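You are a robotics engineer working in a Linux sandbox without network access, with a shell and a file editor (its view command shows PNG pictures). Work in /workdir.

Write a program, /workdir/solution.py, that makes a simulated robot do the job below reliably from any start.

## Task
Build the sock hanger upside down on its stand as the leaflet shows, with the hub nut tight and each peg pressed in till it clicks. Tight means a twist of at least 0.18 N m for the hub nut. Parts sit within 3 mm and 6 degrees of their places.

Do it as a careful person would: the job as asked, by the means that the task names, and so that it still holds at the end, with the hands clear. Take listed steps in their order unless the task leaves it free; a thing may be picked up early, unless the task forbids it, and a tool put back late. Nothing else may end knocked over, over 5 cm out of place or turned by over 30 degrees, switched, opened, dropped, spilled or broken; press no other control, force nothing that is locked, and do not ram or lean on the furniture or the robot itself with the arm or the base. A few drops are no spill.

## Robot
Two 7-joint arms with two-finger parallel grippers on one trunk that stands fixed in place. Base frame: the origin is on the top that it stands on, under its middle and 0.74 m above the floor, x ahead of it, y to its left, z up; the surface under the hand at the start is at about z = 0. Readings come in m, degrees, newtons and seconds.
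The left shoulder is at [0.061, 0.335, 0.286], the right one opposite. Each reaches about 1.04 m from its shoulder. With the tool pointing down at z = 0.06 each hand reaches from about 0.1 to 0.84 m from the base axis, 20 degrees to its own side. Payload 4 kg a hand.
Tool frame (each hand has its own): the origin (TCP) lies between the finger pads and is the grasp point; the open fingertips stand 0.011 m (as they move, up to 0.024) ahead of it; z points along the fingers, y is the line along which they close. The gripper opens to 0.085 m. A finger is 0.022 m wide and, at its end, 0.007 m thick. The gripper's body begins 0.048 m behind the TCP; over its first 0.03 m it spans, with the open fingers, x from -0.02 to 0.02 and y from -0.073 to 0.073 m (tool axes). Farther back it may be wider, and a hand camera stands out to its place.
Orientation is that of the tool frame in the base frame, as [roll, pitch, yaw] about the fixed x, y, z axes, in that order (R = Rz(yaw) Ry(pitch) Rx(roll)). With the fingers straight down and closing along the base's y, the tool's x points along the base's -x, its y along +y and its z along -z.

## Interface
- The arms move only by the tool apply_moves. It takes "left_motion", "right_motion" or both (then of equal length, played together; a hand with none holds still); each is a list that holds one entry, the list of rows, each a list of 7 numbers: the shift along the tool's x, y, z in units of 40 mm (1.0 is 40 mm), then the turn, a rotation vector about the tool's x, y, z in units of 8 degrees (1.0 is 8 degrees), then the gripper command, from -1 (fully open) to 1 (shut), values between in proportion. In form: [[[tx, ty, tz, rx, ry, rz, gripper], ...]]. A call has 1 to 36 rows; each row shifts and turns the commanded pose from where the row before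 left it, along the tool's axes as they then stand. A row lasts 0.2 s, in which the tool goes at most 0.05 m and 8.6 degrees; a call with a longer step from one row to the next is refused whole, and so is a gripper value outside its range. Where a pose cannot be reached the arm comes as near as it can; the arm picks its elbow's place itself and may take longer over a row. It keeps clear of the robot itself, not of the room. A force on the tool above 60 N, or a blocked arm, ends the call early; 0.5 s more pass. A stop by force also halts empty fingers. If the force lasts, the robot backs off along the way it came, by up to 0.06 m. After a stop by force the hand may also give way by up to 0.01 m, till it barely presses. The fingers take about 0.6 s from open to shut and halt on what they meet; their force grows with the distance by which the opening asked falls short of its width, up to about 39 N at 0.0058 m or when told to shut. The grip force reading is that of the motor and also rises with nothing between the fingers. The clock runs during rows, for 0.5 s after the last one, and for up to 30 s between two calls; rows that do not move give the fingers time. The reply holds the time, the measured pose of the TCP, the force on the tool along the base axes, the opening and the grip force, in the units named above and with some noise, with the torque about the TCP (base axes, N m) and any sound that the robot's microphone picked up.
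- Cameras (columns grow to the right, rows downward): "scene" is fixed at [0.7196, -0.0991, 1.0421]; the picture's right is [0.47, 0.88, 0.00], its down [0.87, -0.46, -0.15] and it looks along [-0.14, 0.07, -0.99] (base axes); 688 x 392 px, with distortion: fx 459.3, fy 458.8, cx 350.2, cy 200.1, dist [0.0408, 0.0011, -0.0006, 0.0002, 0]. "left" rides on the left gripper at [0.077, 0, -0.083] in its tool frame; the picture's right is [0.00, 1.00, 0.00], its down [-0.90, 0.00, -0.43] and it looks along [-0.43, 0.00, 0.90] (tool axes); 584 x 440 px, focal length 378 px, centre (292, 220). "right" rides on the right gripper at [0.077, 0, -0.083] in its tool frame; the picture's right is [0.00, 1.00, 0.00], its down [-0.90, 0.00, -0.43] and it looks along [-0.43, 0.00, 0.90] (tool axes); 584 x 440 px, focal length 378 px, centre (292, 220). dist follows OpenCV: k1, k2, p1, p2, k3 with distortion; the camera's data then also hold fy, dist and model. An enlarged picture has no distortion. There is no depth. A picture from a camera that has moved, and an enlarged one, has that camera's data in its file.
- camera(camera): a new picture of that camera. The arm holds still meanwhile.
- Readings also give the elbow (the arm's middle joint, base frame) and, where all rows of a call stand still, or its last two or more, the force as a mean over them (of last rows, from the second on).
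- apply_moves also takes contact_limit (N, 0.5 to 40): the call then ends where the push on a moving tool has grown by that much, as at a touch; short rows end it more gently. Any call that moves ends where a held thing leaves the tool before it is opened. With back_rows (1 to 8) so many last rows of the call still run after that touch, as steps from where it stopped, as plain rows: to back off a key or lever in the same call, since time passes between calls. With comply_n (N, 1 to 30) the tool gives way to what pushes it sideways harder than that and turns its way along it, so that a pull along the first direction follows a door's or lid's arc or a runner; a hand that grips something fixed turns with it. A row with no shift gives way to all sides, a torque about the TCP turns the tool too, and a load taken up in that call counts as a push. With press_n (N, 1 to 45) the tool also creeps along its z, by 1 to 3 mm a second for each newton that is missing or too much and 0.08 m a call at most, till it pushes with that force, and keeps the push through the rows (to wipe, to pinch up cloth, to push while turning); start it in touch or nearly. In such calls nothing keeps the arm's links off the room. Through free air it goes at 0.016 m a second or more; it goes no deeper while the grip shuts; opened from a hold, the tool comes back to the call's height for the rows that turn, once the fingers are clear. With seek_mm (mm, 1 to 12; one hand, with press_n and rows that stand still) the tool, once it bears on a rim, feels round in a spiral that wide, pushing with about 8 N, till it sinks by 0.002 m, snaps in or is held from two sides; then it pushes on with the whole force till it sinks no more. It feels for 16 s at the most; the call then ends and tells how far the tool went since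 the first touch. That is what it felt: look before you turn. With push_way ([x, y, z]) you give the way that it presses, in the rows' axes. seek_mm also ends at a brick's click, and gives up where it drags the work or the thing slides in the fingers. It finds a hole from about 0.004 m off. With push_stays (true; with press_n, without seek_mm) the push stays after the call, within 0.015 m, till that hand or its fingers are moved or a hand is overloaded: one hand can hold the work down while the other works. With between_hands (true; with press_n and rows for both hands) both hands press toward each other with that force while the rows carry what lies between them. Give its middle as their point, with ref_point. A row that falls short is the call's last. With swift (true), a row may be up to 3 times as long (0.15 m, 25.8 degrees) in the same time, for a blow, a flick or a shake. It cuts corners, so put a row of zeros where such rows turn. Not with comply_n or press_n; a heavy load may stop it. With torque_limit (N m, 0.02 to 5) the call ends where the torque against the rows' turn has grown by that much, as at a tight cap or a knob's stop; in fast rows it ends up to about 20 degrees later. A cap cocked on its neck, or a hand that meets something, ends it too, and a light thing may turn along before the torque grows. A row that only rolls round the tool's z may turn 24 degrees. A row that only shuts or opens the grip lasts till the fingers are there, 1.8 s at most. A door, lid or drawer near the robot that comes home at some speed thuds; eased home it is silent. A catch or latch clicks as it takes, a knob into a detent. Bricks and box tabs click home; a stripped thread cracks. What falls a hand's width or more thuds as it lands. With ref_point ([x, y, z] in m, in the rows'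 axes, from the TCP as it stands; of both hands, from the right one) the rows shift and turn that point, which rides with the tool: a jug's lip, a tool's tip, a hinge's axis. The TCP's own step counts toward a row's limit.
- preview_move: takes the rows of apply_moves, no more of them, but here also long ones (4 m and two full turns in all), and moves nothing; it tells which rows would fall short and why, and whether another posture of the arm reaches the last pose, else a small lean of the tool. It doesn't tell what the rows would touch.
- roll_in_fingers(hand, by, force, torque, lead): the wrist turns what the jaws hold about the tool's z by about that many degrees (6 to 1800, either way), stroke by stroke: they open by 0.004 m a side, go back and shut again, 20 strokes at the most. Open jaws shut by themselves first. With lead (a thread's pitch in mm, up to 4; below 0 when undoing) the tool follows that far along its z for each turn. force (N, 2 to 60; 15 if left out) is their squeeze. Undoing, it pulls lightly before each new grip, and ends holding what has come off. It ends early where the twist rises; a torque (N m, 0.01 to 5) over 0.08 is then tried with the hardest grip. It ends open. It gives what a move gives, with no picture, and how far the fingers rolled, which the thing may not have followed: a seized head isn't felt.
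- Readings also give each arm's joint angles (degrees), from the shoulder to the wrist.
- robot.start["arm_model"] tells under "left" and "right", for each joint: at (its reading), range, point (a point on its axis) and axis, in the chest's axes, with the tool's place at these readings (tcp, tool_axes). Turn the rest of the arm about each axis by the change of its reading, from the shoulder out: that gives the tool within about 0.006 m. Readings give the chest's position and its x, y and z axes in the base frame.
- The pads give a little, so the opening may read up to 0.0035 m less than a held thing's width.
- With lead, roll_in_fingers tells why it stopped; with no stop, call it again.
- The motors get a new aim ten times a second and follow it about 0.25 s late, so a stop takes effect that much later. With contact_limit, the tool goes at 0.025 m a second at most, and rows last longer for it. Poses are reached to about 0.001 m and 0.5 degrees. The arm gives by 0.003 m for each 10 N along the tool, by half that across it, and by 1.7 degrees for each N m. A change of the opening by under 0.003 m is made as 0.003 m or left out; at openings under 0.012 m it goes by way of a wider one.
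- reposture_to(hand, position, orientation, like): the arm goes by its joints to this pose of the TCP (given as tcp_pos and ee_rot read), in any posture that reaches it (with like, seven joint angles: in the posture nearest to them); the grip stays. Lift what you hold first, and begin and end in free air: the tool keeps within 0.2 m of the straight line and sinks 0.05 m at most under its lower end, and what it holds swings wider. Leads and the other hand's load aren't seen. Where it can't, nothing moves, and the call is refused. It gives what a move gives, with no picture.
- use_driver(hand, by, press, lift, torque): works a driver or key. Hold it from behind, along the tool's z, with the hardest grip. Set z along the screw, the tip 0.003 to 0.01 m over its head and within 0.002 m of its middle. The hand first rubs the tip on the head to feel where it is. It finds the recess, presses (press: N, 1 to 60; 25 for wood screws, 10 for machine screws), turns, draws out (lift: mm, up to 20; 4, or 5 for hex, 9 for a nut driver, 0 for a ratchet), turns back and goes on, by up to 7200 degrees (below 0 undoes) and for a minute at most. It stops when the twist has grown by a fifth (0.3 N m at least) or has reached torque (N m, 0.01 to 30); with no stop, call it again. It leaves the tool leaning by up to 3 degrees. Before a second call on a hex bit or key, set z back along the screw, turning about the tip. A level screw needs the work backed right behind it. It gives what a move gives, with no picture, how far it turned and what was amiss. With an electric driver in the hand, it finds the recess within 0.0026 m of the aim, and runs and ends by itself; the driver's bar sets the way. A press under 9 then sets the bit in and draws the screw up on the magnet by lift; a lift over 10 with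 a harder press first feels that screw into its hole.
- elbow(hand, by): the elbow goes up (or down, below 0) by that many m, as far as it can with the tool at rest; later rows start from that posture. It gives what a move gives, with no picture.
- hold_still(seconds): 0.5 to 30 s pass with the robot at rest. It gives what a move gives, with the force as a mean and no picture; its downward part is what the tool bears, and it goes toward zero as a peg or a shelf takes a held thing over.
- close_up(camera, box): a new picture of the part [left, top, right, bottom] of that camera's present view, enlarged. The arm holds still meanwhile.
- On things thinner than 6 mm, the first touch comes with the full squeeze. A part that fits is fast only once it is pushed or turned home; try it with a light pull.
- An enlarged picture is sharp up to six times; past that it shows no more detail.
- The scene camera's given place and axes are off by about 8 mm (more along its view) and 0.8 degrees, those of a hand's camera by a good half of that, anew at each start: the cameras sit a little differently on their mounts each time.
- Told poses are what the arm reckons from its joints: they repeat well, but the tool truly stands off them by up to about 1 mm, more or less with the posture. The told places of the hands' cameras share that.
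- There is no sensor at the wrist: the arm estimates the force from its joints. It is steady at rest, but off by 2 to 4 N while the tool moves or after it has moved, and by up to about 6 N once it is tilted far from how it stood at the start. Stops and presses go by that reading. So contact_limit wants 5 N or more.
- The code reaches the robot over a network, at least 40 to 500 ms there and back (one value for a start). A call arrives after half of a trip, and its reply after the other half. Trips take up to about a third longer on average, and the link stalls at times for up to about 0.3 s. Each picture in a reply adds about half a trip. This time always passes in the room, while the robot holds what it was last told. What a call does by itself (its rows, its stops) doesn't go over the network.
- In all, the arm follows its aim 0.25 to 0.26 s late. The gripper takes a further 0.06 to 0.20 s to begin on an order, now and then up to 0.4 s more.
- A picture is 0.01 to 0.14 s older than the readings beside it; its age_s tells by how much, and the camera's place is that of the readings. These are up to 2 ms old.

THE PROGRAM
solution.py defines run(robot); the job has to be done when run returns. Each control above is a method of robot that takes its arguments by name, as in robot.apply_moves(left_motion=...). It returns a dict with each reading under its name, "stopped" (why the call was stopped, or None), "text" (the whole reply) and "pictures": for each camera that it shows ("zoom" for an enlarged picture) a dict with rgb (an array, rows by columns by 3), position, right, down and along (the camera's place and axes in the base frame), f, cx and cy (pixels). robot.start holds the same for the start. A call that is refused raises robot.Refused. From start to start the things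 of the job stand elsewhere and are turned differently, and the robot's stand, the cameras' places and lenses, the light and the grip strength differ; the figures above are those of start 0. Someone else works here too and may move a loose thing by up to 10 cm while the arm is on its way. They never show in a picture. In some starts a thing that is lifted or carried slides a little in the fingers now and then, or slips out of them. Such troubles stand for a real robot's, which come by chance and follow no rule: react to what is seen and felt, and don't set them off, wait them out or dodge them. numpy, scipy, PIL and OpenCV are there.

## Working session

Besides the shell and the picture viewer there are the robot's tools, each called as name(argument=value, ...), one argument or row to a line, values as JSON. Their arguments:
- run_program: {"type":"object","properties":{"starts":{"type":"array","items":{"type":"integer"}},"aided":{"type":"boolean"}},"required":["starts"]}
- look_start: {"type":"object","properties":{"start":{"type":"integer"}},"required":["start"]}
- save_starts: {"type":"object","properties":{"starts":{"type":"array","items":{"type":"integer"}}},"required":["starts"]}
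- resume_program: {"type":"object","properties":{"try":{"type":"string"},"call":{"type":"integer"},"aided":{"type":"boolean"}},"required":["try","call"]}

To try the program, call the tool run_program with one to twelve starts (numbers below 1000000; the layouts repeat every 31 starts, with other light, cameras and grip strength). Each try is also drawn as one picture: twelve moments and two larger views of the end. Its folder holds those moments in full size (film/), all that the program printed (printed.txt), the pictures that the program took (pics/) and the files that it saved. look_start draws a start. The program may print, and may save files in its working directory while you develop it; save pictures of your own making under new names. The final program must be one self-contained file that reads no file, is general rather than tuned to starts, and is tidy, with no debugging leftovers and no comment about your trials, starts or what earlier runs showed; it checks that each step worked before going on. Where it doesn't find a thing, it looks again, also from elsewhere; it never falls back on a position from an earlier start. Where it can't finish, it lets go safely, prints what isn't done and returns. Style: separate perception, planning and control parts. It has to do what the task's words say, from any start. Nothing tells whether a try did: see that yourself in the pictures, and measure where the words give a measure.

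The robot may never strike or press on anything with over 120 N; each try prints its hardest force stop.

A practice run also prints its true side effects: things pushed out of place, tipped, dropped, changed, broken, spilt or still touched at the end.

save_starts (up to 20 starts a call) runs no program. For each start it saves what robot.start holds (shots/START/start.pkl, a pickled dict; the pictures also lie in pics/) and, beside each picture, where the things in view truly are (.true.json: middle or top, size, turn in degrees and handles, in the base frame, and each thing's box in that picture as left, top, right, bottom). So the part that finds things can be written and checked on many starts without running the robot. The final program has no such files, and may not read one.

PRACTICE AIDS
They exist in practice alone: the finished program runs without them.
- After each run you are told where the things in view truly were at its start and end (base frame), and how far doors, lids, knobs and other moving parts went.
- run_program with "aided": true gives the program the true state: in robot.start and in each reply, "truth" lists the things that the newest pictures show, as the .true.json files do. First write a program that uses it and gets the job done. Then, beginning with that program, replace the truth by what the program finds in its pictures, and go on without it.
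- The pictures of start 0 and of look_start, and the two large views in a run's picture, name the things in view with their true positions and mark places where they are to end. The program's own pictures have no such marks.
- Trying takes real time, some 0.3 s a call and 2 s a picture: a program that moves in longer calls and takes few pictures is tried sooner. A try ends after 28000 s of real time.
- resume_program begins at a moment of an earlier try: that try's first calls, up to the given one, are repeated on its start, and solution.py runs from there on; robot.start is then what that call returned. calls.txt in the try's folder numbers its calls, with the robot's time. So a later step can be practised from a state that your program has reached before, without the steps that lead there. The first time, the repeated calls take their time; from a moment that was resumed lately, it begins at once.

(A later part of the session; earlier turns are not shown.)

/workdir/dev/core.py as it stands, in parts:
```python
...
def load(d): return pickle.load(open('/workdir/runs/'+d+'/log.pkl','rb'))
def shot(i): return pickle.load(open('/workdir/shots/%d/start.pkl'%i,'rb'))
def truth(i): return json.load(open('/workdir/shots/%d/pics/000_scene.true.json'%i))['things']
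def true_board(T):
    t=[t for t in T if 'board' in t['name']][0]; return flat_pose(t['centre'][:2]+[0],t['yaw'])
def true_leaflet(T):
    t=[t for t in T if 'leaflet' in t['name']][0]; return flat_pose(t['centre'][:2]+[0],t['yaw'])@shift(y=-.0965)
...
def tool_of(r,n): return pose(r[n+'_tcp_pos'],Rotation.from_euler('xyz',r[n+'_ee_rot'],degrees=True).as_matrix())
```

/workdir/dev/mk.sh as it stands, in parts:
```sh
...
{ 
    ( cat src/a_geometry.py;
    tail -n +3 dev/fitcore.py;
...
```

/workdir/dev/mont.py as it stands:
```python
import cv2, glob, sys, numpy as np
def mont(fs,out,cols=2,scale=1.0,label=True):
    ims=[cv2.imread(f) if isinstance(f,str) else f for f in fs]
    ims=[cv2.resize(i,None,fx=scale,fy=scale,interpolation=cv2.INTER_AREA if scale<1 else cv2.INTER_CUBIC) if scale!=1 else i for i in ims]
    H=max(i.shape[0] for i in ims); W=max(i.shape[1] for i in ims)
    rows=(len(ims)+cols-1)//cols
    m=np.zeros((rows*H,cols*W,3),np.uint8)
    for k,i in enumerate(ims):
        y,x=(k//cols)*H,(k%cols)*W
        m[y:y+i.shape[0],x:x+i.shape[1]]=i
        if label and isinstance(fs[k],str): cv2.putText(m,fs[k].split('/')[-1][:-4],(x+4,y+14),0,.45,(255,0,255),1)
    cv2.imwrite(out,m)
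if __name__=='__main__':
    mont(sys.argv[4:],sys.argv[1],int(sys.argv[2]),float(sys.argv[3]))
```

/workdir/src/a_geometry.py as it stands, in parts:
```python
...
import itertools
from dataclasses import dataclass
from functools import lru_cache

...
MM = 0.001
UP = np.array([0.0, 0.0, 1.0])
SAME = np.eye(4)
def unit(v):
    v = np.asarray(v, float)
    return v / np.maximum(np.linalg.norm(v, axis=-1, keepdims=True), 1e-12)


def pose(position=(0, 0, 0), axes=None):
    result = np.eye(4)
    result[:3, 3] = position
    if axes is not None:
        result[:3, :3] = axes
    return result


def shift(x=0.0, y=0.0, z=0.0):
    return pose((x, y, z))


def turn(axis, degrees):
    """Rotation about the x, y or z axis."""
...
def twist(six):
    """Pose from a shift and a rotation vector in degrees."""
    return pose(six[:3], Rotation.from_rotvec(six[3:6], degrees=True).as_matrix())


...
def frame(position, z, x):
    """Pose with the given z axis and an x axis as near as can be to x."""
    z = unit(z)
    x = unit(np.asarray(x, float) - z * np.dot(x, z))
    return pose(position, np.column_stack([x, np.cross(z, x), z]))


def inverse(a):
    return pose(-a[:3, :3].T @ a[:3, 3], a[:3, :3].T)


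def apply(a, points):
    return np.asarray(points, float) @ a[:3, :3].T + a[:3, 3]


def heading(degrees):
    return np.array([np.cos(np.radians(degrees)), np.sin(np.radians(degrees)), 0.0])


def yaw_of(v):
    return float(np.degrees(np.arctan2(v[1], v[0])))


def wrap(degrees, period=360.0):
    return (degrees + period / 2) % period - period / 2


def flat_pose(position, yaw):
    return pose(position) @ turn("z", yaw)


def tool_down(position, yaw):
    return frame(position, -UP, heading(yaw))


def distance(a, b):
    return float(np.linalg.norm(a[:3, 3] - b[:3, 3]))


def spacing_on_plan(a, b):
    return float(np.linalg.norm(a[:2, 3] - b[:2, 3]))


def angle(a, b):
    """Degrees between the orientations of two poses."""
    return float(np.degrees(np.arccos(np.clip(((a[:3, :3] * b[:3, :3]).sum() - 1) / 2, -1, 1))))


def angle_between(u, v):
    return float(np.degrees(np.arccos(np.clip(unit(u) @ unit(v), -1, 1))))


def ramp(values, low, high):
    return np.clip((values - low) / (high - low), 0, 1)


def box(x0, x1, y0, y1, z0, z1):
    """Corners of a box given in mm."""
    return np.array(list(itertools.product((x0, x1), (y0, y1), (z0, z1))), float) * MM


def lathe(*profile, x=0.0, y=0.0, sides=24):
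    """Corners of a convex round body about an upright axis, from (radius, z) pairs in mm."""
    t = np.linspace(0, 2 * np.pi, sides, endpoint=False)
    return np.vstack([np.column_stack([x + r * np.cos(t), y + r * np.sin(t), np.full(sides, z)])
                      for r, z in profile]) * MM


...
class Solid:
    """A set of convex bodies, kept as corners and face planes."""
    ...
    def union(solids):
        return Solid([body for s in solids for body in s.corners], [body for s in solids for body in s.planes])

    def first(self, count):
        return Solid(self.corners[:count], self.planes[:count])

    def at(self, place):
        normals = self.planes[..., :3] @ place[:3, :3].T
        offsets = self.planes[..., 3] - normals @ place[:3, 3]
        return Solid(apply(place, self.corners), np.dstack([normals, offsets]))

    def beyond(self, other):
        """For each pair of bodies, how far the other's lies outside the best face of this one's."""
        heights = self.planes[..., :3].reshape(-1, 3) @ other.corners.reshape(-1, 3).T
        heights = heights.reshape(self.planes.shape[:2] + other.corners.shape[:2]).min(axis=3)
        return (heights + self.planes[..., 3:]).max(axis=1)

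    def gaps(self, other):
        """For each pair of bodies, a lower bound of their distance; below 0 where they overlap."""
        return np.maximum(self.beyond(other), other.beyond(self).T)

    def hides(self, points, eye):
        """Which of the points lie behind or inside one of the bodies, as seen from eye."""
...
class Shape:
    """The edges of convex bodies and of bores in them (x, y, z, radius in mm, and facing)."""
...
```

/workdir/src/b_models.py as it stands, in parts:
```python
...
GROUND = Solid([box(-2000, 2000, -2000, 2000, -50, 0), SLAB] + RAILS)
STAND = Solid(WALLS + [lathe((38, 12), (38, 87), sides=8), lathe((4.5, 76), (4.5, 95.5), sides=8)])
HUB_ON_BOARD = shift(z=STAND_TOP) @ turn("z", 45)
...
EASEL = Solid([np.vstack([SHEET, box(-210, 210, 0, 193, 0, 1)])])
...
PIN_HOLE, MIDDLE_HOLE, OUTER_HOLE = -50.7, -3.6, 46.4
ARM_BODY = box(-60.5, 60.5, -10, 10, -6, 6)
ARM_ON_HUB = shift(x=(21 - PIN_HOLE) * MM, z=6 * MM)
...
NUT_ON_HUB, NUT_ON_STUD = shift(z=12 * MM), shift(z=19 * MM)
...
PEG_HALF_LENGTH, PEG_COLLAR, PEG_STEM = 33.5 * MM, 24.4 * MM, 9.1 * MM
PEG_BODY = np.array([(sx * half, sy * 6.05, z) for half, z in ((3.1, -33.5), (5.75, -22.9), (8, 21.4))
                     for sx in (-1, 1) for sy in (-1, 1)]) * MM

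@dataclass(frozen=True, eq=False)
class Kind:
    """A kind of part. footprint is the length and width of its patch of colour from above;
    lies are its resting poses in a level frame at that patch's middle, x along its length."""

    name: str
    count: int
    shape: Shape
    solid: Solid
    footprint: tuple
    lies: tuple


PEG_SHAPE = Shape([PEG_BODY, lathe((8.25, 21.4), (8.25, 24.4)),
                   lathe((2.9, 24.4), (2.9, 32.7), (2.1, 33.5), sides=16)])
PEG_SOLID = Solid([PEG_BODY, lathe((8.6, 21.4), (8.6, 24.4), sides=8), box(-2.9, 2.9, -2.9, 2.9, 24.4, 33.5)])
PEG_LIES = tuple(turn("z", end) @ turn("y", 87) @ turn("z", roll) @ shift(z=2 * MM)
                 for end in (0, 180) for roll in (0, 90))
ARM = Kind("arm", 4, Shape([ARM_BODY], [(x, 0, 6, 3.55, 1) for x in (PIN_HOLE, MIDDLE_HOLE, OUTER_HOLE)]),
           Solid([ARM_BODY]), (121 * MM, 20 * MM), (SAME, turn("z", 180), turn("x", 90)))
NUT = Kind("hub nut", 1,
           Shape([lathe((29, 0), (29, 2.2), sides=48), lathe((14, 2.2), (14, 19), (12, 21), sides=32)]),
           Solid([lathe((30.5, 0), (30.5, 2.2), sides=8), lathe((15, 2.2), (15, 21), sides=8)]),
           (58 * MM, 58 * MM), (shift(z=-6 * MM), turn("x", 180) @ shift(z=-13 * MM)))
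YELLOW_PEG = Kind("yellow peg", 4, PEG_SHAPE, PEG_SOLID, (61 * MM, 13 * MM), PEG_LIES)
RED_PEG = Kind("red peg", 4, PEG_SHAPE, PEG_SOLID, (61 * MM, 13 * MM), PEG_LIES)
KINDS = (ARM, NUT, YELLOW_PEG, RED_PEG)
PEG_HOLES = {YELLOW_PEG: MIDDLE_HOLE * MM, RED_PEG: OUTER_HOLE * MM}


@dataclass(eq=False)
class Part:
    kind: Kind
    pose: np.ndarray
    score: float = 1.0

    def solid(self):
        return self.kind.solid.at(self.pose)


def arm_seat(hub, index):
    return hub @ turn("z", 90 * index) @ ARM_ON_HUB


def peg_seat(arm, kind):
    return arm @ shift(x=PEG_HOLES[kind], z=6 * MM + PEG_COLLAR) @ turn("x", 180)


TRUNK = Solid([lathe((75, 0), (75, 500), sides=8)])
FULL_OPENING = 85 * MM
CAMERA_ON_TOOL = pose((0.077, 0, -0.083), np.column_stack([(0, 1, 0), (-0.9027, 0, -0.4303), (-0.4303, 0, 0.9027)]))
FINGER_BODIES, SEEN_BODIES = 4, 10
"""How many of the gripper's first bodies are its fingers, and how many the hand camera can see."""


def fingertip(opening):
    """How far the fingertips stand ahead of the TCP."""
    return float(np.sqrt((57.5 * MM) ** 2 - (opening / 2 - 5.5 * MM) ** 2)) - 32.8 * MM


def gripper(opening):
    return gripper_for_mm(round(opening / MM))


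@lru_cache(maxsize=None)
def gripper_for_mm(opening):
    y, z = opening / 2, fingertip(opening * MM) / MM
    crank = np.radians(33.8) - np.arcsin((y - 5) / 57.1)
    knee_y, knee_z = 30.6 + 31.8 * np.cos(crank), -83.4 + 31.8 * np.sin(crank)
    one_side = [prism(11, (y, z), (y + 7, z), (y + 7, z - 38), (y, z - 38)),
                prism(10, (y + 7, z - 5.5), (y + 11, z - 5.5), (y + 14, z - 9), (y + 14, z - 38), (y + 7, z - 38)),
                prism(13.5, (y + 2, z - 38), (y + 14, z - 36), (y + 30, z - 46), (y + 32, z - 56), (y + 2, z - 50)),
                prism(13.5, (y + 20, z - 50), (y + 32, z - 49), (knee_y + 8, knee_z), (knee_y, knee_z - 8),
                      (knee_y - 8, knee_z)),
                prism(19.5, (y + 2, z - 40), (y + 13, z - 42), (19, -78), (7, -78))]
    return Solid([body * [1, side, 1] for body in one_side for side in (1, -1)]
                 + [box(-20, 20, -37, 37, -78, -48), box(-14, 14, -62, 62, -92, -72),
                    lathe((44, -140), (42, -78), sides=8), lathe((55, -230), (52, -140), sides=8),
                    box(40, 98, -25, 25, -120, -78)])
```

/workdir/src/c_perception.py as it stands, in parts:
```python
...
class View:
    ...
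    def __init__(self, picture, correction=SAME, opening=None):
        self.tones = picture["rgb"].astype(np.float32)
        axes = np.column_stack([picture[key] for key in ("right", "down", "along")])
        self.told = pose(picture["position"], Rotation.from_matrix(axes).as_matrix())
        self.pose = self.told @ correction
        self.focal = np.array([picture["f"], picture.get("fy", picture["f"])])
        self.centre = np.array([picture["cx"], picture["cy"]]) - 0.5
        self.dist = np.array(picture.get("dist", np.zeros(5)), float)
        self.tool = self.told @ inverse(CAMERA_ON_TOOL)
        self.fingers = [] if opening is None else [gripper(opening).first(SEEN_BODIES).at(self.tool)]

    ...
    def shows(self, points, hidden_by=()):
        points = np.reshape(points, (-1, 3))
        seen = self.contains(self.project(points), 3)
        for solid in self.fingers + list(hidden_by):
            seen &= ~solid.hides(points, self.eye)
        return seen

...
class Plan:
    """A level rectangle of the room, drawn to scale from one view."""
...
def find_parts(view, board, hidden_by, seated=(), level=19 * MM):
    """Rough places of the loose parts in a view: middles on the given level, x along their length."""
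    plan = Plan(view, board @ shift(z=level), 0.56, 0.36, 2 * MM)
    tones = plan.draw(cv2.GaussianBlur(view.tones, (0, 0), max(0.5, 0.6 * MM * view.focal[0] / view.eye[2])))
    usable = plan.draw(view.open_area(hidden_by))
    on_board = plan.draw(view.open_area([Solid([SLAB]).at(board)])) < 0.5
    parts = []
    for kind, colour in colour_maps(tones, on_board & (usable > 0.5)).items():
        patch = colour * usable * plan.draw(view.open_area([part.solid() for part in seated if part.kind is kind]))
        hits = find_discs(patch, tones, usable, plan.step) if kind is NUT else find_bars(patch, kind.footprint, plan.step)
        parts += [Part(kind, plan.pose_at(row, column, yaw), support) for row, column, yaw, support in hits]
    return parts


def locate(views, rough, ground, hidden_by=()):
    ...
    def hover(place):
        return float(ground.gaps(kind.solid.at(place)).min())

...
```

View /workdir/pics/t5.png

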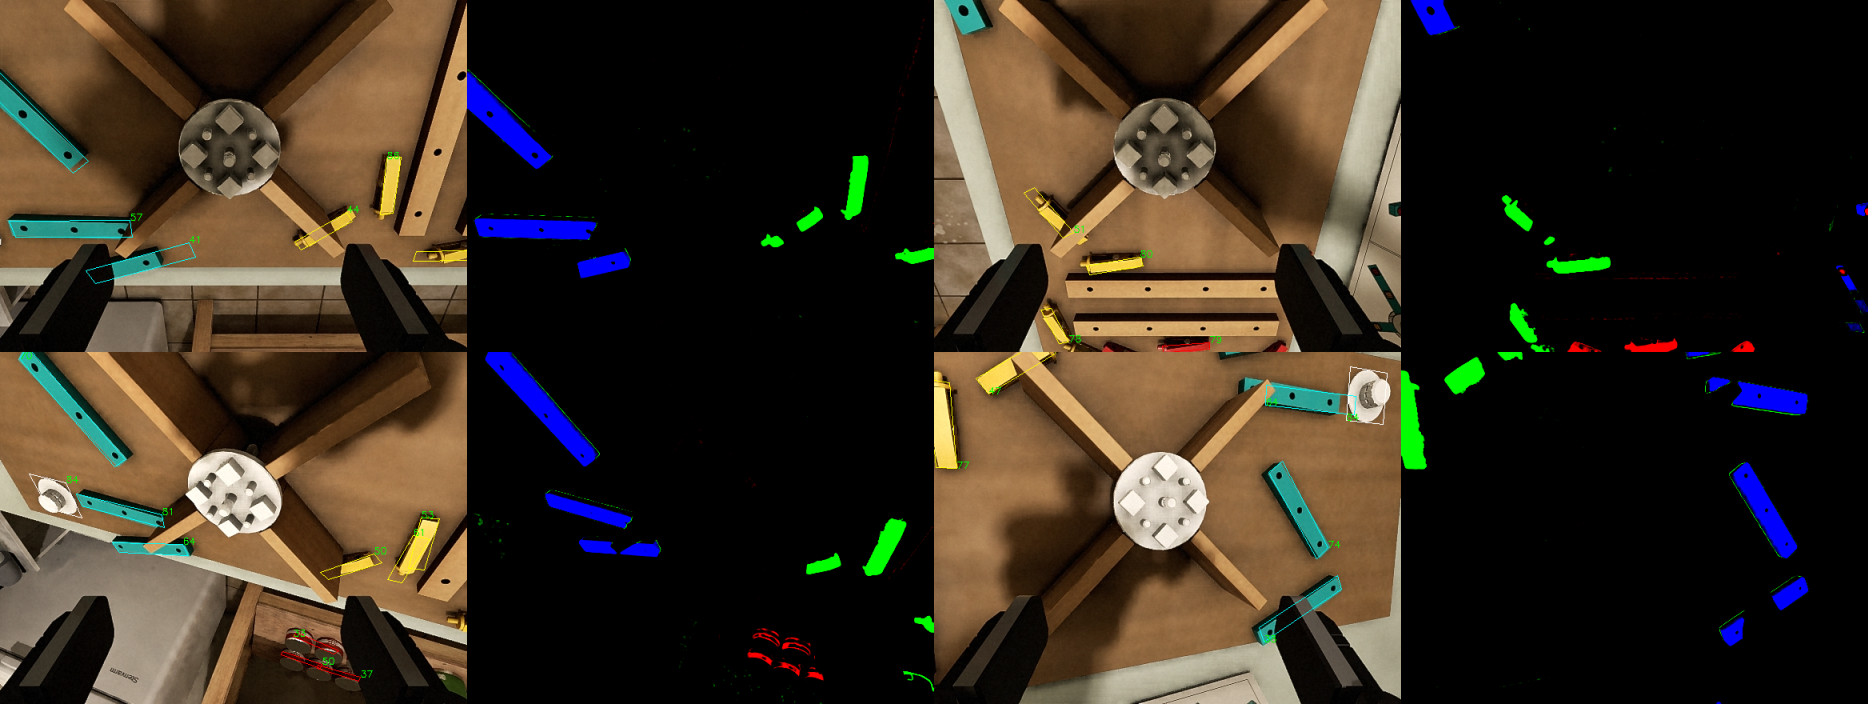

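```bash
cd /workdir; python3 - <<'E'
p='src/a_geometry.py'; s=open(p).read()
s=s.replace('''    def first(self, count):
        return Solid(self.corners[:count], self.planes[:count])
''','''    def some(self, which):
        return Solid(self.corners[which], self.planes[which])

    def ranges(self, points):
        """For each body and point, a lower bound of their distance."""
        return (self.planes[..., :3] @ np.reshape(points, (-1, 3)).T + self.planes[..., 3:]).max(axis=1)

    def near(self, point, radius):
        return self.some(self.ranges(point)[:, 0] < radius)
''')
s=s.replace('''    def gaps(self, other):
        """For each pair of bodies, a lower bound of their distance; below 0 where they overlap."""
        return np.maximum(self.beyond(other), other.beyond(self).T)
''','''    def gap(self, other):
        """A lower bound of the distance between two solids; below 0 where they overlap."""
        return float(np.maximum(self.beyond(other), other.beyond(self).T).min())
''')
s=s.replace("from dataclasses import dataclass\n","from dataclasses import dataclass, field\n")
open(p,'w').write(s)

p='src/b_models.py'; s=open(p).read()
old=s[s.index("@dataclass(frozen=True, eq=False)\nclass Kind"):s.index("KINDS = ")]
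new='''@dataclass(frozen=True, eq=False)
class Kind:
    """A kind of part.

    footprint: length and width of its patch of colour from above.
    lies: its resting poses in a level frame at that patch's middle, x along its length.
    grips: tool poses in its own frame with which it can be fitted, and the width between the jaws.
    leeway: how far (m, degrees) a hold may be from such a grip.
    """

    name: str
    count: int
    shape: Shape
    solid: Solid
    footprint: tuple
    lies: tuple
    grips: tuple
    width: float
    leeway: tuple


def peg_kind(name):
    return Kind(name, 4,
                Shape([PEG_BODY, lathe((8.25, 21.4), (8.25, 24.4)),
                       lathe((2.9, 24.4), (2.9, 32.7), (2.1, 33.5), sides=16)]),
                Solid([PEG_BODY, lathe((8.4, 21.4), (8.4, 24.4), sides=8), box(-2.9, 2.9, -2.9, 2.9, 24.4, 33.5)]),
                footprint=(61 * MM, 13 * MM),
                lies=tuple(turn("z", end) @ turn("y", 87) @ turn("z", roll) @ shift(z=2 * MM)
                           for end in (0, 180) for roll in (0, 90)),
                grips=tuple(shift(z=-PEG_HALF_LENGTH) @ turn("z", flip) for flip in (0, 180)),
                width=12.1 * MM, leeway=(14 * MM, 25))


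ARM = Kind("arm", 4, Shape([ARM_BODY], [(x, 0, 6, 3.55, 1) for x in (PIN_HOLE, MIDDLE_HOLE, OUTER_HOLE)]),
           Solid([ARM_BODY]), footprint=(121 * MM, 20 * MM), lies=(SAME, turn("z", 180), turn("x", 90)),
           grips=tuple(tool_down((x * MM, 0, 20.5 * MM), 180) for x in (0, 12, -8)),
           width=20 * MM, leeway=(10 * MM, 18))
NUT = Kind("hub nut", 1,
           Shape([lathe((29, 0), (29, 2.2), sides=48), lathe((14, 2.2), (14, 19), (12, 21), sides=32)]),
           Solid([lathe((30, 0), (30, 2.2), sides=8), lathe((14.5, 2.2), (14.5, 21), sides=8)]),
           footprint=(58 * MM, 58 * MM), lies=(shift(z=-6 * MM), turn("x", 180) @ shift(z=-13 * MM)),
           grips=tuple(tool_down((0, 0, 28.5 * MM), yaw) for yaw in range(0, 360, 45)),
           width=28 * MM, leeway=(2 * MM, 4))
YELLOW_PEG, RED_PEG = peg_kind("yellow peg"), peg_kind("red peg")
'''
s=s.replace(old,new)
old=s[s.index("def arm_seat"):s.index("TRUNK = ")]
new='''@dataclass(eq=False)
class Load:
    """A part between the jaws: its pose in the tool's frame and the width at which it is held."""

    kind: Kind
    in_hand: np.ndarray
    width: float


def arm_seat(hub, index):
    return hub @ turn("z", 90 * index) @ ARM_ON_HUB


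def peg_seat(arm, kind):
    return arm @ shift(x=PEG_HOLES[kind], z=6 * MM + PEG_COLLAR) @ turn("x", 180)


def seat_on(hub, kind, index):
    """Where a part belongs in the finished hanger."""
    if kind is NUT:
        return hub @ NUT_ON_HUB
    return arm_seat(hub, index) if kind is ARM else peg_seat(arm_seat(hub, index), kind)


HANGER = Solid.union([kind.solid.at(seat_on(SAME, kind, index)) for kind in KINDS for index in range(kind.count)])
CROSS = Shape([apply(arm_seat(SAME, index), ARM_BODY) for index in range(4)], spacing=2 * MM)

'''
s=s.replace(old,new)
s=s.replace('''FINGER_BODIES, SEEN_BODIES = 4, 10
"""How many of the gripper's first bodies are its fingers, and how many the hand camera can see."""
''','''FINGERS = slice(10)
''')
s=s.replace('''@lru_cache(maxsize=None)
def gripper_for_mm(opening):
''','''@lru_cache(maxsize=None)
def gripper_for_mm(opening):
    """The fingers with their links, then the gripper's body, the wrist and the camera."""
''')
s=s.replace("lathe((55, -230), (52, -140), sides=8)","lathe((60, -360), (52, -140), sides=8)")
open(p,'w').write(s)

p='src/c_perception.py'; s=open(p).read()
s=s.replace("gripper(opening).first(SEEN_BODIES)","gripper(opening).some(FINGERS)")
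s=s.replace("return float(ground.gaps(kind.solid.at(place)).min())","return ground.gap(kind.solid.at(place))")
s=s.replace('''    plan = Plan(view, board @ shift(z=level), 0.56, 0.36, 2 * MM)
''','''    plan = Plan(view, board @ shift(y=0.04, z=level), 0.52, 0.3, 2 * MM)
''')
open(p,'w').write(s)
E
cat > src/d_planning.py <<'E'


# =============================================================================
# Planning
# =============================================================================

STANDOFF = 28 * MM
HIGH = 0.36


@dataclass
class Bench:
    """What is known of the table: where things stand, what lies loose and what is fitted."""

    board: np.ndarray
    leaflet: np.ndarray
    hub: np.ndarray
    loose: list = field(default_factory=list)
    fitted: dict = field(default_factory=dict)

    def ground(self):
        return GROUND.at(self.board)

    def screens(self):
        """What stands up from the table and may hide a part."""
        return [STAND.at(self.board), EASEL.at(self.leaflet)]

    def fixed(self):
        return Solid.union([self.ground(), TRUNK] + self.screens() + [part.solid() for part in self.fitted.values()])

    def obstacles(self, but=None):
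        return Solid.union([self.fixed()] + [part.solid() for part in self.loose if part is not but])

    def seat(self, kind, index):
        if kind in PEG_HOLES:
            return peg_seat(self.fitted[ARM, index].pose, kind)
        return seat_on(self.hub, kind, index)

    def move_hanger(self, change):
        self.hub = change @ self.hub
        for part in self.fitted.values():
            part.pose = change @ part.pose

    def note(self, view, found):
        """Takes the parts found in a view in place of those that it should have shown."""
        screens = self.screens() + [part.solid() for part in self.fitted.values()]

        def in_full_view(part):
            ends = part.solid().corners.mean(axis=1)[:1] + [[0, 0, 0], [0.02, 0, 0], [0, 0.02, 0], [-0.02, -0.02, 0]]
            return view.shows(ends, screens).all() and angle_between(view.eye - part.pose[:3, 3], UP) < 42

        kept = [part for part in self.loose if not in_full_view(part)]
        self.loose = kept + [part for part in found if in_full_view(part) or not any(
            old.kind is part.kind and spacing_on_plan(old.pose, part.pose) < 40 * MM for old in kept)]


class Reach:
    """Where one arm can bring its tool with the elbow up, and how its last joint then stands."""

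    def __init__(self, start, side):
        model = start["arm_model"][side]
        shoulder, elbow, wrist = np.array(model["point"])[[1, 3, 5]]
        self.shoulder = start["chest position"] + shoulder @ np.array(start["chest axes"])
        self.upper, self.fore, self.hand = np.linalg.norm([elbow - shoulder, wrist - elbow, model["tcp"] - wrist], axis=1)
        wrist_axis, roll_axis = np.array(model["axis"])[5:] @ np.array(model["tool_axes"]).T
        self.roll_sense = np.sign(roll_axis[2])
        self.roll_zero = model["at"][6] + self.roll_sense * yaw_of(wrist_axis)

    def joints_at(self, tool):
        """Places of the elbow and the wrist."""
        wrist = tool[:3, 3] - self.hand * tool[:3, 2]
        span, way = np.linalg.norm(wrist - self.shoulder), unit(wrist - self.shoulder)
        along = (span ** 2 + self.upper ** 2 - self.fore ** 2) / (2 * span)
        rise = np.sqrt(max(self.upper ** 2 - along ** 2, 0.0))
        return self.shoulder + along * way + rise * unit(UP - way * way[2]), wrist

    def strain(self, tool):
        """0 for an easy pose, up to 1 at the limit of the arm."""
        elbow, wrist = self.joints_at(tool)
        span = np.linalg.norm(wrist - self.shoulder) / (self.upper + self.fore)
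        return float(max(ramp(span, 0.86, 0.98), ramp(span, 0.48, 0.37),
                         ramp(angle_between(wrist - elbow, tool[:3, 2]), 95, 115)))

    def roll(self, tool):
        elbow, wrist = self.joints_at(tool)
        return wrap(self.roll_zero - self.roll_sense * yaw_of(np.cross(wrist - elbow, tool[:3, 2]) @ tool[:3, :3]))

    def effort(self, tool, roll_now):
        """A cost for going to a pose: its strain, the way to roll and a last joint near its limit."""
        strain, roll = self.strain(tool), self.roll(tool)
        return np.inf if strain >= 1 else 2 * strain + abs(roll - roll_now) / 180 + 1.5 * ramp(abs(roll), 140, 175)

    def leg(self, start, goal, roll_now):
        """Poses on the straight way to goal, rolling the way round that the last joint allows."""
        poses = glide(start, goal)
        rolls = [self.roll(start)] + [self.roll(tool) for tool in poses]
        roll = roll_now + wrap(np.diff(rolls)).sum()
        turns = round((roll - rolls[-1]) / 360)
        if turns and abs(roll) > 168:
            return glide(start, goal, -360 * turns * self.roll_sense)
        return poses


def glide(start, goal, extra_roll=0.0, step=48 * MM, most_turn=8.4):
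    """Poses, one for each row, on the straight way from start to goal."""
    swing = unit(np.cross(start[:3, 2], goal[:3, 2])) * angle_between(start[:3, 2], goal[:3, 2])
    roll = yaw_of(goal[:3, 0] @ (twist([0, 0, 0, *swing]) @ start)[:3, :3]) + extra_roll
    count = int(np.ceil(max(distance(start, goal) / step, np.hypot(np.linalg.norm(swing), roll) / most_turn, 1)))
    return [pose(start[:3, 3] + share * (goal - start)[:3, 3],
                 (twist([0, 0, 0, *swing * share]) @ start @ turn("z", roll * share))[:3, :3])
            for share in np.arange(1, count + 1) / count]


def at_height(tool, height):
    return shift(z=max(height - tool[2, 3], 0.0)) @ tool


def plan_route(start, goal, body, obstacles, reach, roll_now):
    """Poses from start to goal that keep the body (given in the tool's frame) off the obstacles.

    The way is straight if it can be; else it backs out, crosses at some height and comes in again.
    """
    def clearance(tool):
        return obstacles.near(tool[:3, 3], 0.4).gap(body.at(tool))

    at_start, at_goal = clearance(start), clearance(goal)

    def shortfall(tool):
        wanted = min(18 * MM, at_start + 0.15 * distance(tool, start), at_goal + 0.15 * distance(tool, goal))
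        return max(wanted - 1.5 * MM - clearance(tool), 5 * MM * (reach.strain(tool) >= 1), 0.0)

    options = []
    for out, height, back in itertools.product((0, 0.05, 0.11), (None, 0, 0.16, 0.2, 0.25, 0.31, HIGH), (0, 0.05, 0.11)):
        first, last = start @ shift(z=-out), goal @ shift(z=-back)
        level = [] if height is None else [at_height(tool, max(height, first[2, 3], last[2, 3])) for tool in (first, last)]
        corners = [start]
        for corner in [first] + level + [last, goal]:
            if distance(corner, corners[-1]) > 0.01 * MM or angle(corner, corners[-1]) > 0.01:
                corners.append(corner)
        options.append(corners)
    options.sort(key=lambda corners: sum(distance(a, b) + 0.03 for a, b in zip(corners, corners[1:])))

    best, least = [], np.inf
    for corners in options:
        poses, worst = [start], 0.0
        for corner in corners[1:]:
            leg = reach.leg(poses[-1], corner, roll_now)
            halves = [glide(a, b, step=distance(a, b) / 1.9 + MM)[0] for a, b in zip(poses[-1:] + leg, leg)]
            for tool in leg + halves:
                worst = max(worst, shortfall(tool)) if worst < least else worst
            poses += leg + [corner]
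        if worst < least:
            best, least = poses[1:], worst
        if least == 0:
            break
    return best


def plan_look(spot, yaws, reach, roll_now, bench, rise=0.12):
    """A tool pose from which the hand camera sees a spot, or None. The first yaws are preferred."""
    obstacles = bench.obstacles()
    screens = Solid.union(bench.screens() + [part.solid() for part in bench.fitted.values()])
    around = spot + np.array([(0, 0, 0)] + [0.025 * heading(yaw) for yaw in range(0, 360, 60)])
    toward_shoulder = unit((reach.shoulder - spot) * [1, 1, 0])
    options = []
    for (rank, yaw), higher, lean in itertools.product(enumerate(yaws), (0, 0.04, 0.08, 0.13), (0, 20)):
        way = unit(-UP - np.tan(np.radians(lean)) * toward_shoulder)
        tool = frame(spot - way * (rise + higher), way, heading(yaw))
        hidden = screens.hides(around, (tool @ CAMERA_ON_TOOL)[:3, 3]).mean()
        options.append((reach.effort(tool, roll_now) + 0.7 * (rank // 2) + 15 * higher + lean / 15 + 4 * hidden, tool))
    return next((tool for cost, tool in sorted(options, key=lambda option: option[0])
                 if cost < np.inf and obstacles.gap(gripper(FULL_OPENING).at(tool)) > 15 * MM), None)


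# ----- Grasps -----

@dataclass
class Grasp:
    tool: np.ndarray
    opening: float
    load: Load
    cost: float


def grip_sites(part):
    """Where the jaws may be laid on a part: a frame (z into it, y across it), the width, a cost."""
    place = part.pose
    if part.kind is NUT:
        site, width = (tool_down((0, 0, 9 * MM), 0), NUT.width) if place[2, 2] > 0 else (shift(z=2 * MM), 58 * MM)
        return [(place @ site @ turn("z", yaw), width, 0.0) for yaw in range(0, 180, 30)]
    length, usual_top, other_top = (0, 2, 1) if part.kind is ARM else (2, 0, 1)
    top = usual_top if abs(place[2, usual_top]) > abs(place[2, other_top]) else other_top
    middle = frame(place[:3, 3], -np.sign(place[2, top]) * place[:3, top], place[:3, length])
    if part.kind is ARM:
        width = ARM.width if top == usual_top else 12 * MM
        return [(middle @ shift(x=x * MM, z=-1 * MM), width, abs(x) / 30) for x in (0, 12, -12, 26, -26, 40, -40, 54, -54)]
    width = part.kind.width if top == usual_top else 15 * MM
    across = [(middle @ shift(x=x * MM), width, abs(x - 7) / 15) for x in (7, 3, 10, -4, -12, -20, -28)]
    lengthwise = [(middle @ turn("z", 90) @ shift(x=x * MM), 2 * PEG_HALF_LENGTH, 1 + abs(x) / 6) for x in (0, 4, -4, 7, -7)]
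    return across + lengthwise + [(middle @ shift(x=27 * MM), 16.5 * MM, 3.0)]


def is_ready(load):
    """Whether a part is held so that it can be fitted."""
    most_shift, most_tilt = load.kind.leeway
    offsets = [load.in_hand @ grip for grip in load.kind.grips]
    return any(np.hypot(*offset[:2, 3]) <= most_shift and abs(offset[2, 3]) <= most_shift + 3 * MM
               and angle_between(offset[:3, 2], UP) <= most_tilt and offset[0, 0] > 0.8 for offset in offsets)


def taking_poses(load):
    """Poses, in the holding tool's frame, from which the other hand can take the load ready to be fitted."""
    holder, taker = gripper(load.width + 12 * MM), gripper(load.kind.width + 18 * MM)
    return [tool for tool in (load.in_hand @ grip for grip in load.kind.grips)
            if angle_between(tool[:3, 2], UP) > 50 and holder.gap(taker.at(tool)) > 0.5 * MM
            and holder.some(slice(4, None)).gap(taker.at(tool)) > 10 * MM]


def detour_cost(load):
    """What a hold costs in further handling."""
    if is_ready(load):
        return 0.0
    if taking_poses(load):
        return 0.0 if load.kind in PEG_HOLES else 6.0
    return 9.0


def plan_grasp(part, obstacles, reach, roll_now, failed=(), judge=detour_cost):
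    """The best grasp of a loose part that leaves the fingers some room, or None."""
    obstacles = obstacles.near(part.pose[:3, 3], 0.33)
    with_part = Solid.union([obstacles, part.solid()])
    stances = []
    for (site, width, cost), flip, pitch in itertools.product(grip_sites(part), (0, 180), (0, 14, -14, 28, -28, 42, -42)):
        stance = site @ turn("z", flip) @ turn("y", pitch) @ shift(z=-fingertip(width))
        cost += abs(pitch) / 14 + angle_between(stance[:3, 2], -UP) / 30 + reach.effort(stance, roll_now)
        cost += 3 * sum(distance(stance, tool) < 9 * MM and angle(stance, tool) < 10 for tool in failed)
        stances.append((cost, stance, width))
    best = None
    for cost, stance, width in sorted(stances, key=lambda option: option[0]):
        if cost >= (best.cost if best else np.inf):
            break
        cost += judge(Load(part.kind, inverse(stance @ shift(z=4 * MM)) @ part.pose, width))
        for depth, slack in itertools.product((4.5, 2.5, 0.5, -1.5), (14, 9, 6, 4)):
            total = cost + (4.5 - depth) ** 2 / 12
            if total + (5 - min(slack / 2, 5)) ** 2 / 2 >= (best.cost if best else np.inf):
                continue
            tool, opening = stance @ shift(z=depth * MM), width + slack * MM
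            jaws = gripper(opening)
            room = min(with_part.gap(jaws.at(shift(z=4 * MM) @ tool)) / MM, 5.0)
            total += (5 - room) ** 2 / 2
            if room < 1.2 or total >= (best.cost if best else np.inf):
                continue
            if (obstacles.gap(gripper(width).at(tool)) > 0.5 * MM
                    and all(with_part.gap(jaws.at(tool @ shift(z=-back * MM))) > 0.5 * MM for back in (0, 15, 35, 60))):
                best = Grasp(tool, opening, Load(part.kind, inverse(tool) @ part.pose, width), total)
    return best
E
cd dev; cat > truthparts.py <<'E'
def true_parts(i):
    """parts with poses from the truth; tilted ones are fitted by eye from yaw and tilt"""
    T=truth(i); B=true_board(T); out=[]; n=0
    for t in T:
        nm=t['name'].split()[-1]; c=np.array(t['centre'])
        if nm=='arm': out.append(Part(ARM,flat_pose(c,t['yaw'])))
        elif nm=='nut':
            y=apply(inverse(B),c)[1]
            out.append(Part(NUT,pose(c,B[:3,:3])@turn('x',-np.sign(y)*t['tilt'])@shift(z=-.0105)))
        elif nm=='peg':
            k=YELLOW_PEG if n%2==0 else RED_PEG; n+=1
            if t['tilt']==93: P=flat_pose(c,t['yaw']+180)@turn('y',87)
            else:
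                y=apply(inverse(B),c)[1]; tl=t['tilt']
                P=pose(c,B[:3,:3])@turn('z',(0 if abs(tl-90)<8 else -90*np.sign(y)*(1 if tl<90 else -1)))@turn('y',tl)
            G=GROUND.at(B).gap(k.solid.at(P)); 
            out.append(Part(k,shift(z=-G if abs(G)<.004 else 0)@P))
    return B,true_leaflet(T),out
E
cat > t14.py <<'E'
from core import *
exec(open('truthparts.py').read())
for i in range(12):
    st=shot(i); R={s:Reach(st,s) for s in('left','right')}
    B,Lf,parts=true_parts(i); b=Bench(B,Lf,B@HUB_ON_BOARD,parts)
    pred=[(round(R[s].roll(tool_of(st,s))),st[s+'_joint angles'][6]) for s in R]
    out=[]; t0=time.process_time()
    for p in parts:
        res=[]
        for extra in ([],[HANGER.at(b.hub)]):
            ob=Solid.union([b.obstacles(p)]+extra)
            gs=[(plan_grasp(p,ob,R[s],0),s) for s in R if R[s].strain(tool_down(p.pose[:3,3]+[0,0,.02],0))<1]
            gs=[g for g in gs if g[0]]
            res.append(min(gs,key=lambda g:g[0].cost) if gs else None)
            if p.kind is ARM: break
        if any(r is None or r[0].cost>3 for r in res):
            out.append('%s%s '%(p.kind.name[0],(apply(inverse(B),p.pose[:3,3])[:2]*1000).round().astype(int))+' / '.join('NONE' if r is None else '%.1f w%d o%d t%d d%d'%(r[0].cost,r[0].load.width*1000,r[0].opening*1000,angle_between(r[0].tool[:3,2],-UP),detour_cost(r[0].load)) for r in res))
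    print(i,pred,'%.1fs'%(time.process_time()-t0)); print('    '+'\n    '.join(out))
E
python3 t14.py
```

```text
0 [(149, 140.2), (168, 131.5)] 29.3s
    r[44 73] 17.4 w67 o81 t28 d9 / 17.4 w67 o81 t28 d9
    y[ 74 -24] NONE / NONE
1 [(159, 153.1), (145, 143.0)] 18.1s
    r[223 -20] 5.8 w67 o81 t2 d0 / 5.8 w67 o81 t2 d0
    r[ 78 -34] 17.8 w67 o76 t28 d9 / 17.8 w67 o76 t28 d9
    y[126  69] 1.2 w67 o81 t2 d0 / 3.8 w12 o26 t25 d0
    h[ 160 -173] 11.3 w28 o42 t4 d9 / 11.3 w28 o42 t4 d9
2 [(161, 159.7), (146, 144.7)] 21.0s
    a[-143 -151] NONE
    y[79 33] 8.9 w16 o30 t38 d0 / 8.9 w16 o30 t38 d0
    r[146  54] 1.6 w12 o26 t2 d0 / 4.8 w12 o21 t10 d0
    y[  86 -110] 1.5 w67 o81 t2 d0 / 11.8 w12 o26 t2 d9
    r[288  -6] 4.2 w12 o18 t2 d0 / 4.2 w12 o18 t2 d0
3 [(143, 139.5), (168, 143.9)] 7.8s
    y[ 244 -133] 3.2 w12 o21 t2 d0 / 3.2 w12 o21 t2 d0
    y[  94 -104] 3.6 w67 o76 t2 d0 / 5.7 w16 o30 t10 d0
4 [(163, 130.2), (143, 141.0)] 7.9s
    y[  77 -116] 2.4 w67 o81 t2 d0 / 5.2 w16 o30 t10 d0
    y[-27  97] 0.5 w12 o26 t2 d0 / 3.1 w12 o21 t10 d0
    h[-114 -170] 11.6 w28 o42 t5 d9 / 11.6 w28 o42 t5 d9
5 [(162, 159.6), (152, 140.8)] 27.0s
    r[ 277 -105] 3.2 w16 o30 t2 d0 / 3.2 w16 o30 t2 d0
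    r[213  15] 19.5 w12 o16 t2 d9 / 19.5 w12 o16 t2 d9
    r[265 190] 6.3 w12 o18 t2 d0 / 6.3 w12 o18 t2 d0
    y[-55  83] 13.9 w67 o76 t14 d9 / 16.2 w67 o81 t28 d9
    h[123  97] 0.2 w28 o42 t0 d0 / 10.7 w28 o42 t14 d9
6 [(145, 144.2), (167, 128.8)] 12.0s
    a[  3 -90] NONE
    y[156  30] 12.8 w67 o81 t2 d9 / 12.8 w67 o81 t2 d9
    h[ -93 -167] 11.8 w28 o42 t4 d9 / 11.8 w28 o42 t4 d9
7 [(158, 152.7), (147, 145.8)] 19.5s
    a[-104  -13] 5.4 w20 o26 t14 d0
    y[ 4 94] 0.2 w12 o26 t2 d0 / NONE
    r[ 91 -44] 17.0 w67 o81 t14 d9 / 17.4 w67 o81 t14 d9
    h[ -82 -173] 11.7 w28 o42 t4 d9 / 11.7 w28 o42 t4 d9
8 [(149, 150.0), (159, 137.6)] 2.3s
    y[144 -28] 1.9 w12 o21 t2 d0 / 3.4 w12 o21 t2 d0
9 [(158, 153.5), (144, 141.0)] 13.9s
    y[283 -64] 13.0 w67 o81 t2 d9 / 13.0 w67 o81 t2 d9
    r[-83 -59] 16.6 w67 o73 t14 d9 / 17.5 w67 o81 t28 d9
    y[280 -19] 7.7 w12 o18 t2 d0 / 7.7 w12 o18 t2 d0
10 [(147, 146.9), (158, 136.9)] 18.7s
    r[ 272 -108] 3.1 w16 o30 t2 d0 / 3.1 w16 o30 t2 d0
    y[-25  85] NONE / NONE
    y[  46 -189] 3.8 w12 o21 t2 d0 / 3.8 w12 o21 t2 d0
11 [(144, 141.6), (145, 141.3)] 33.6s
    y[49 78] 23.3 w67 o71 t28 d9 / NONE
    y[159  98] 15.6 w67 o73 t2 d9 / 15.6 w67 o73 t2 d9
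    y[85 52] 16.2 w67 o81 t28 d9 / 16.2 w67 o81 t28 d9
```

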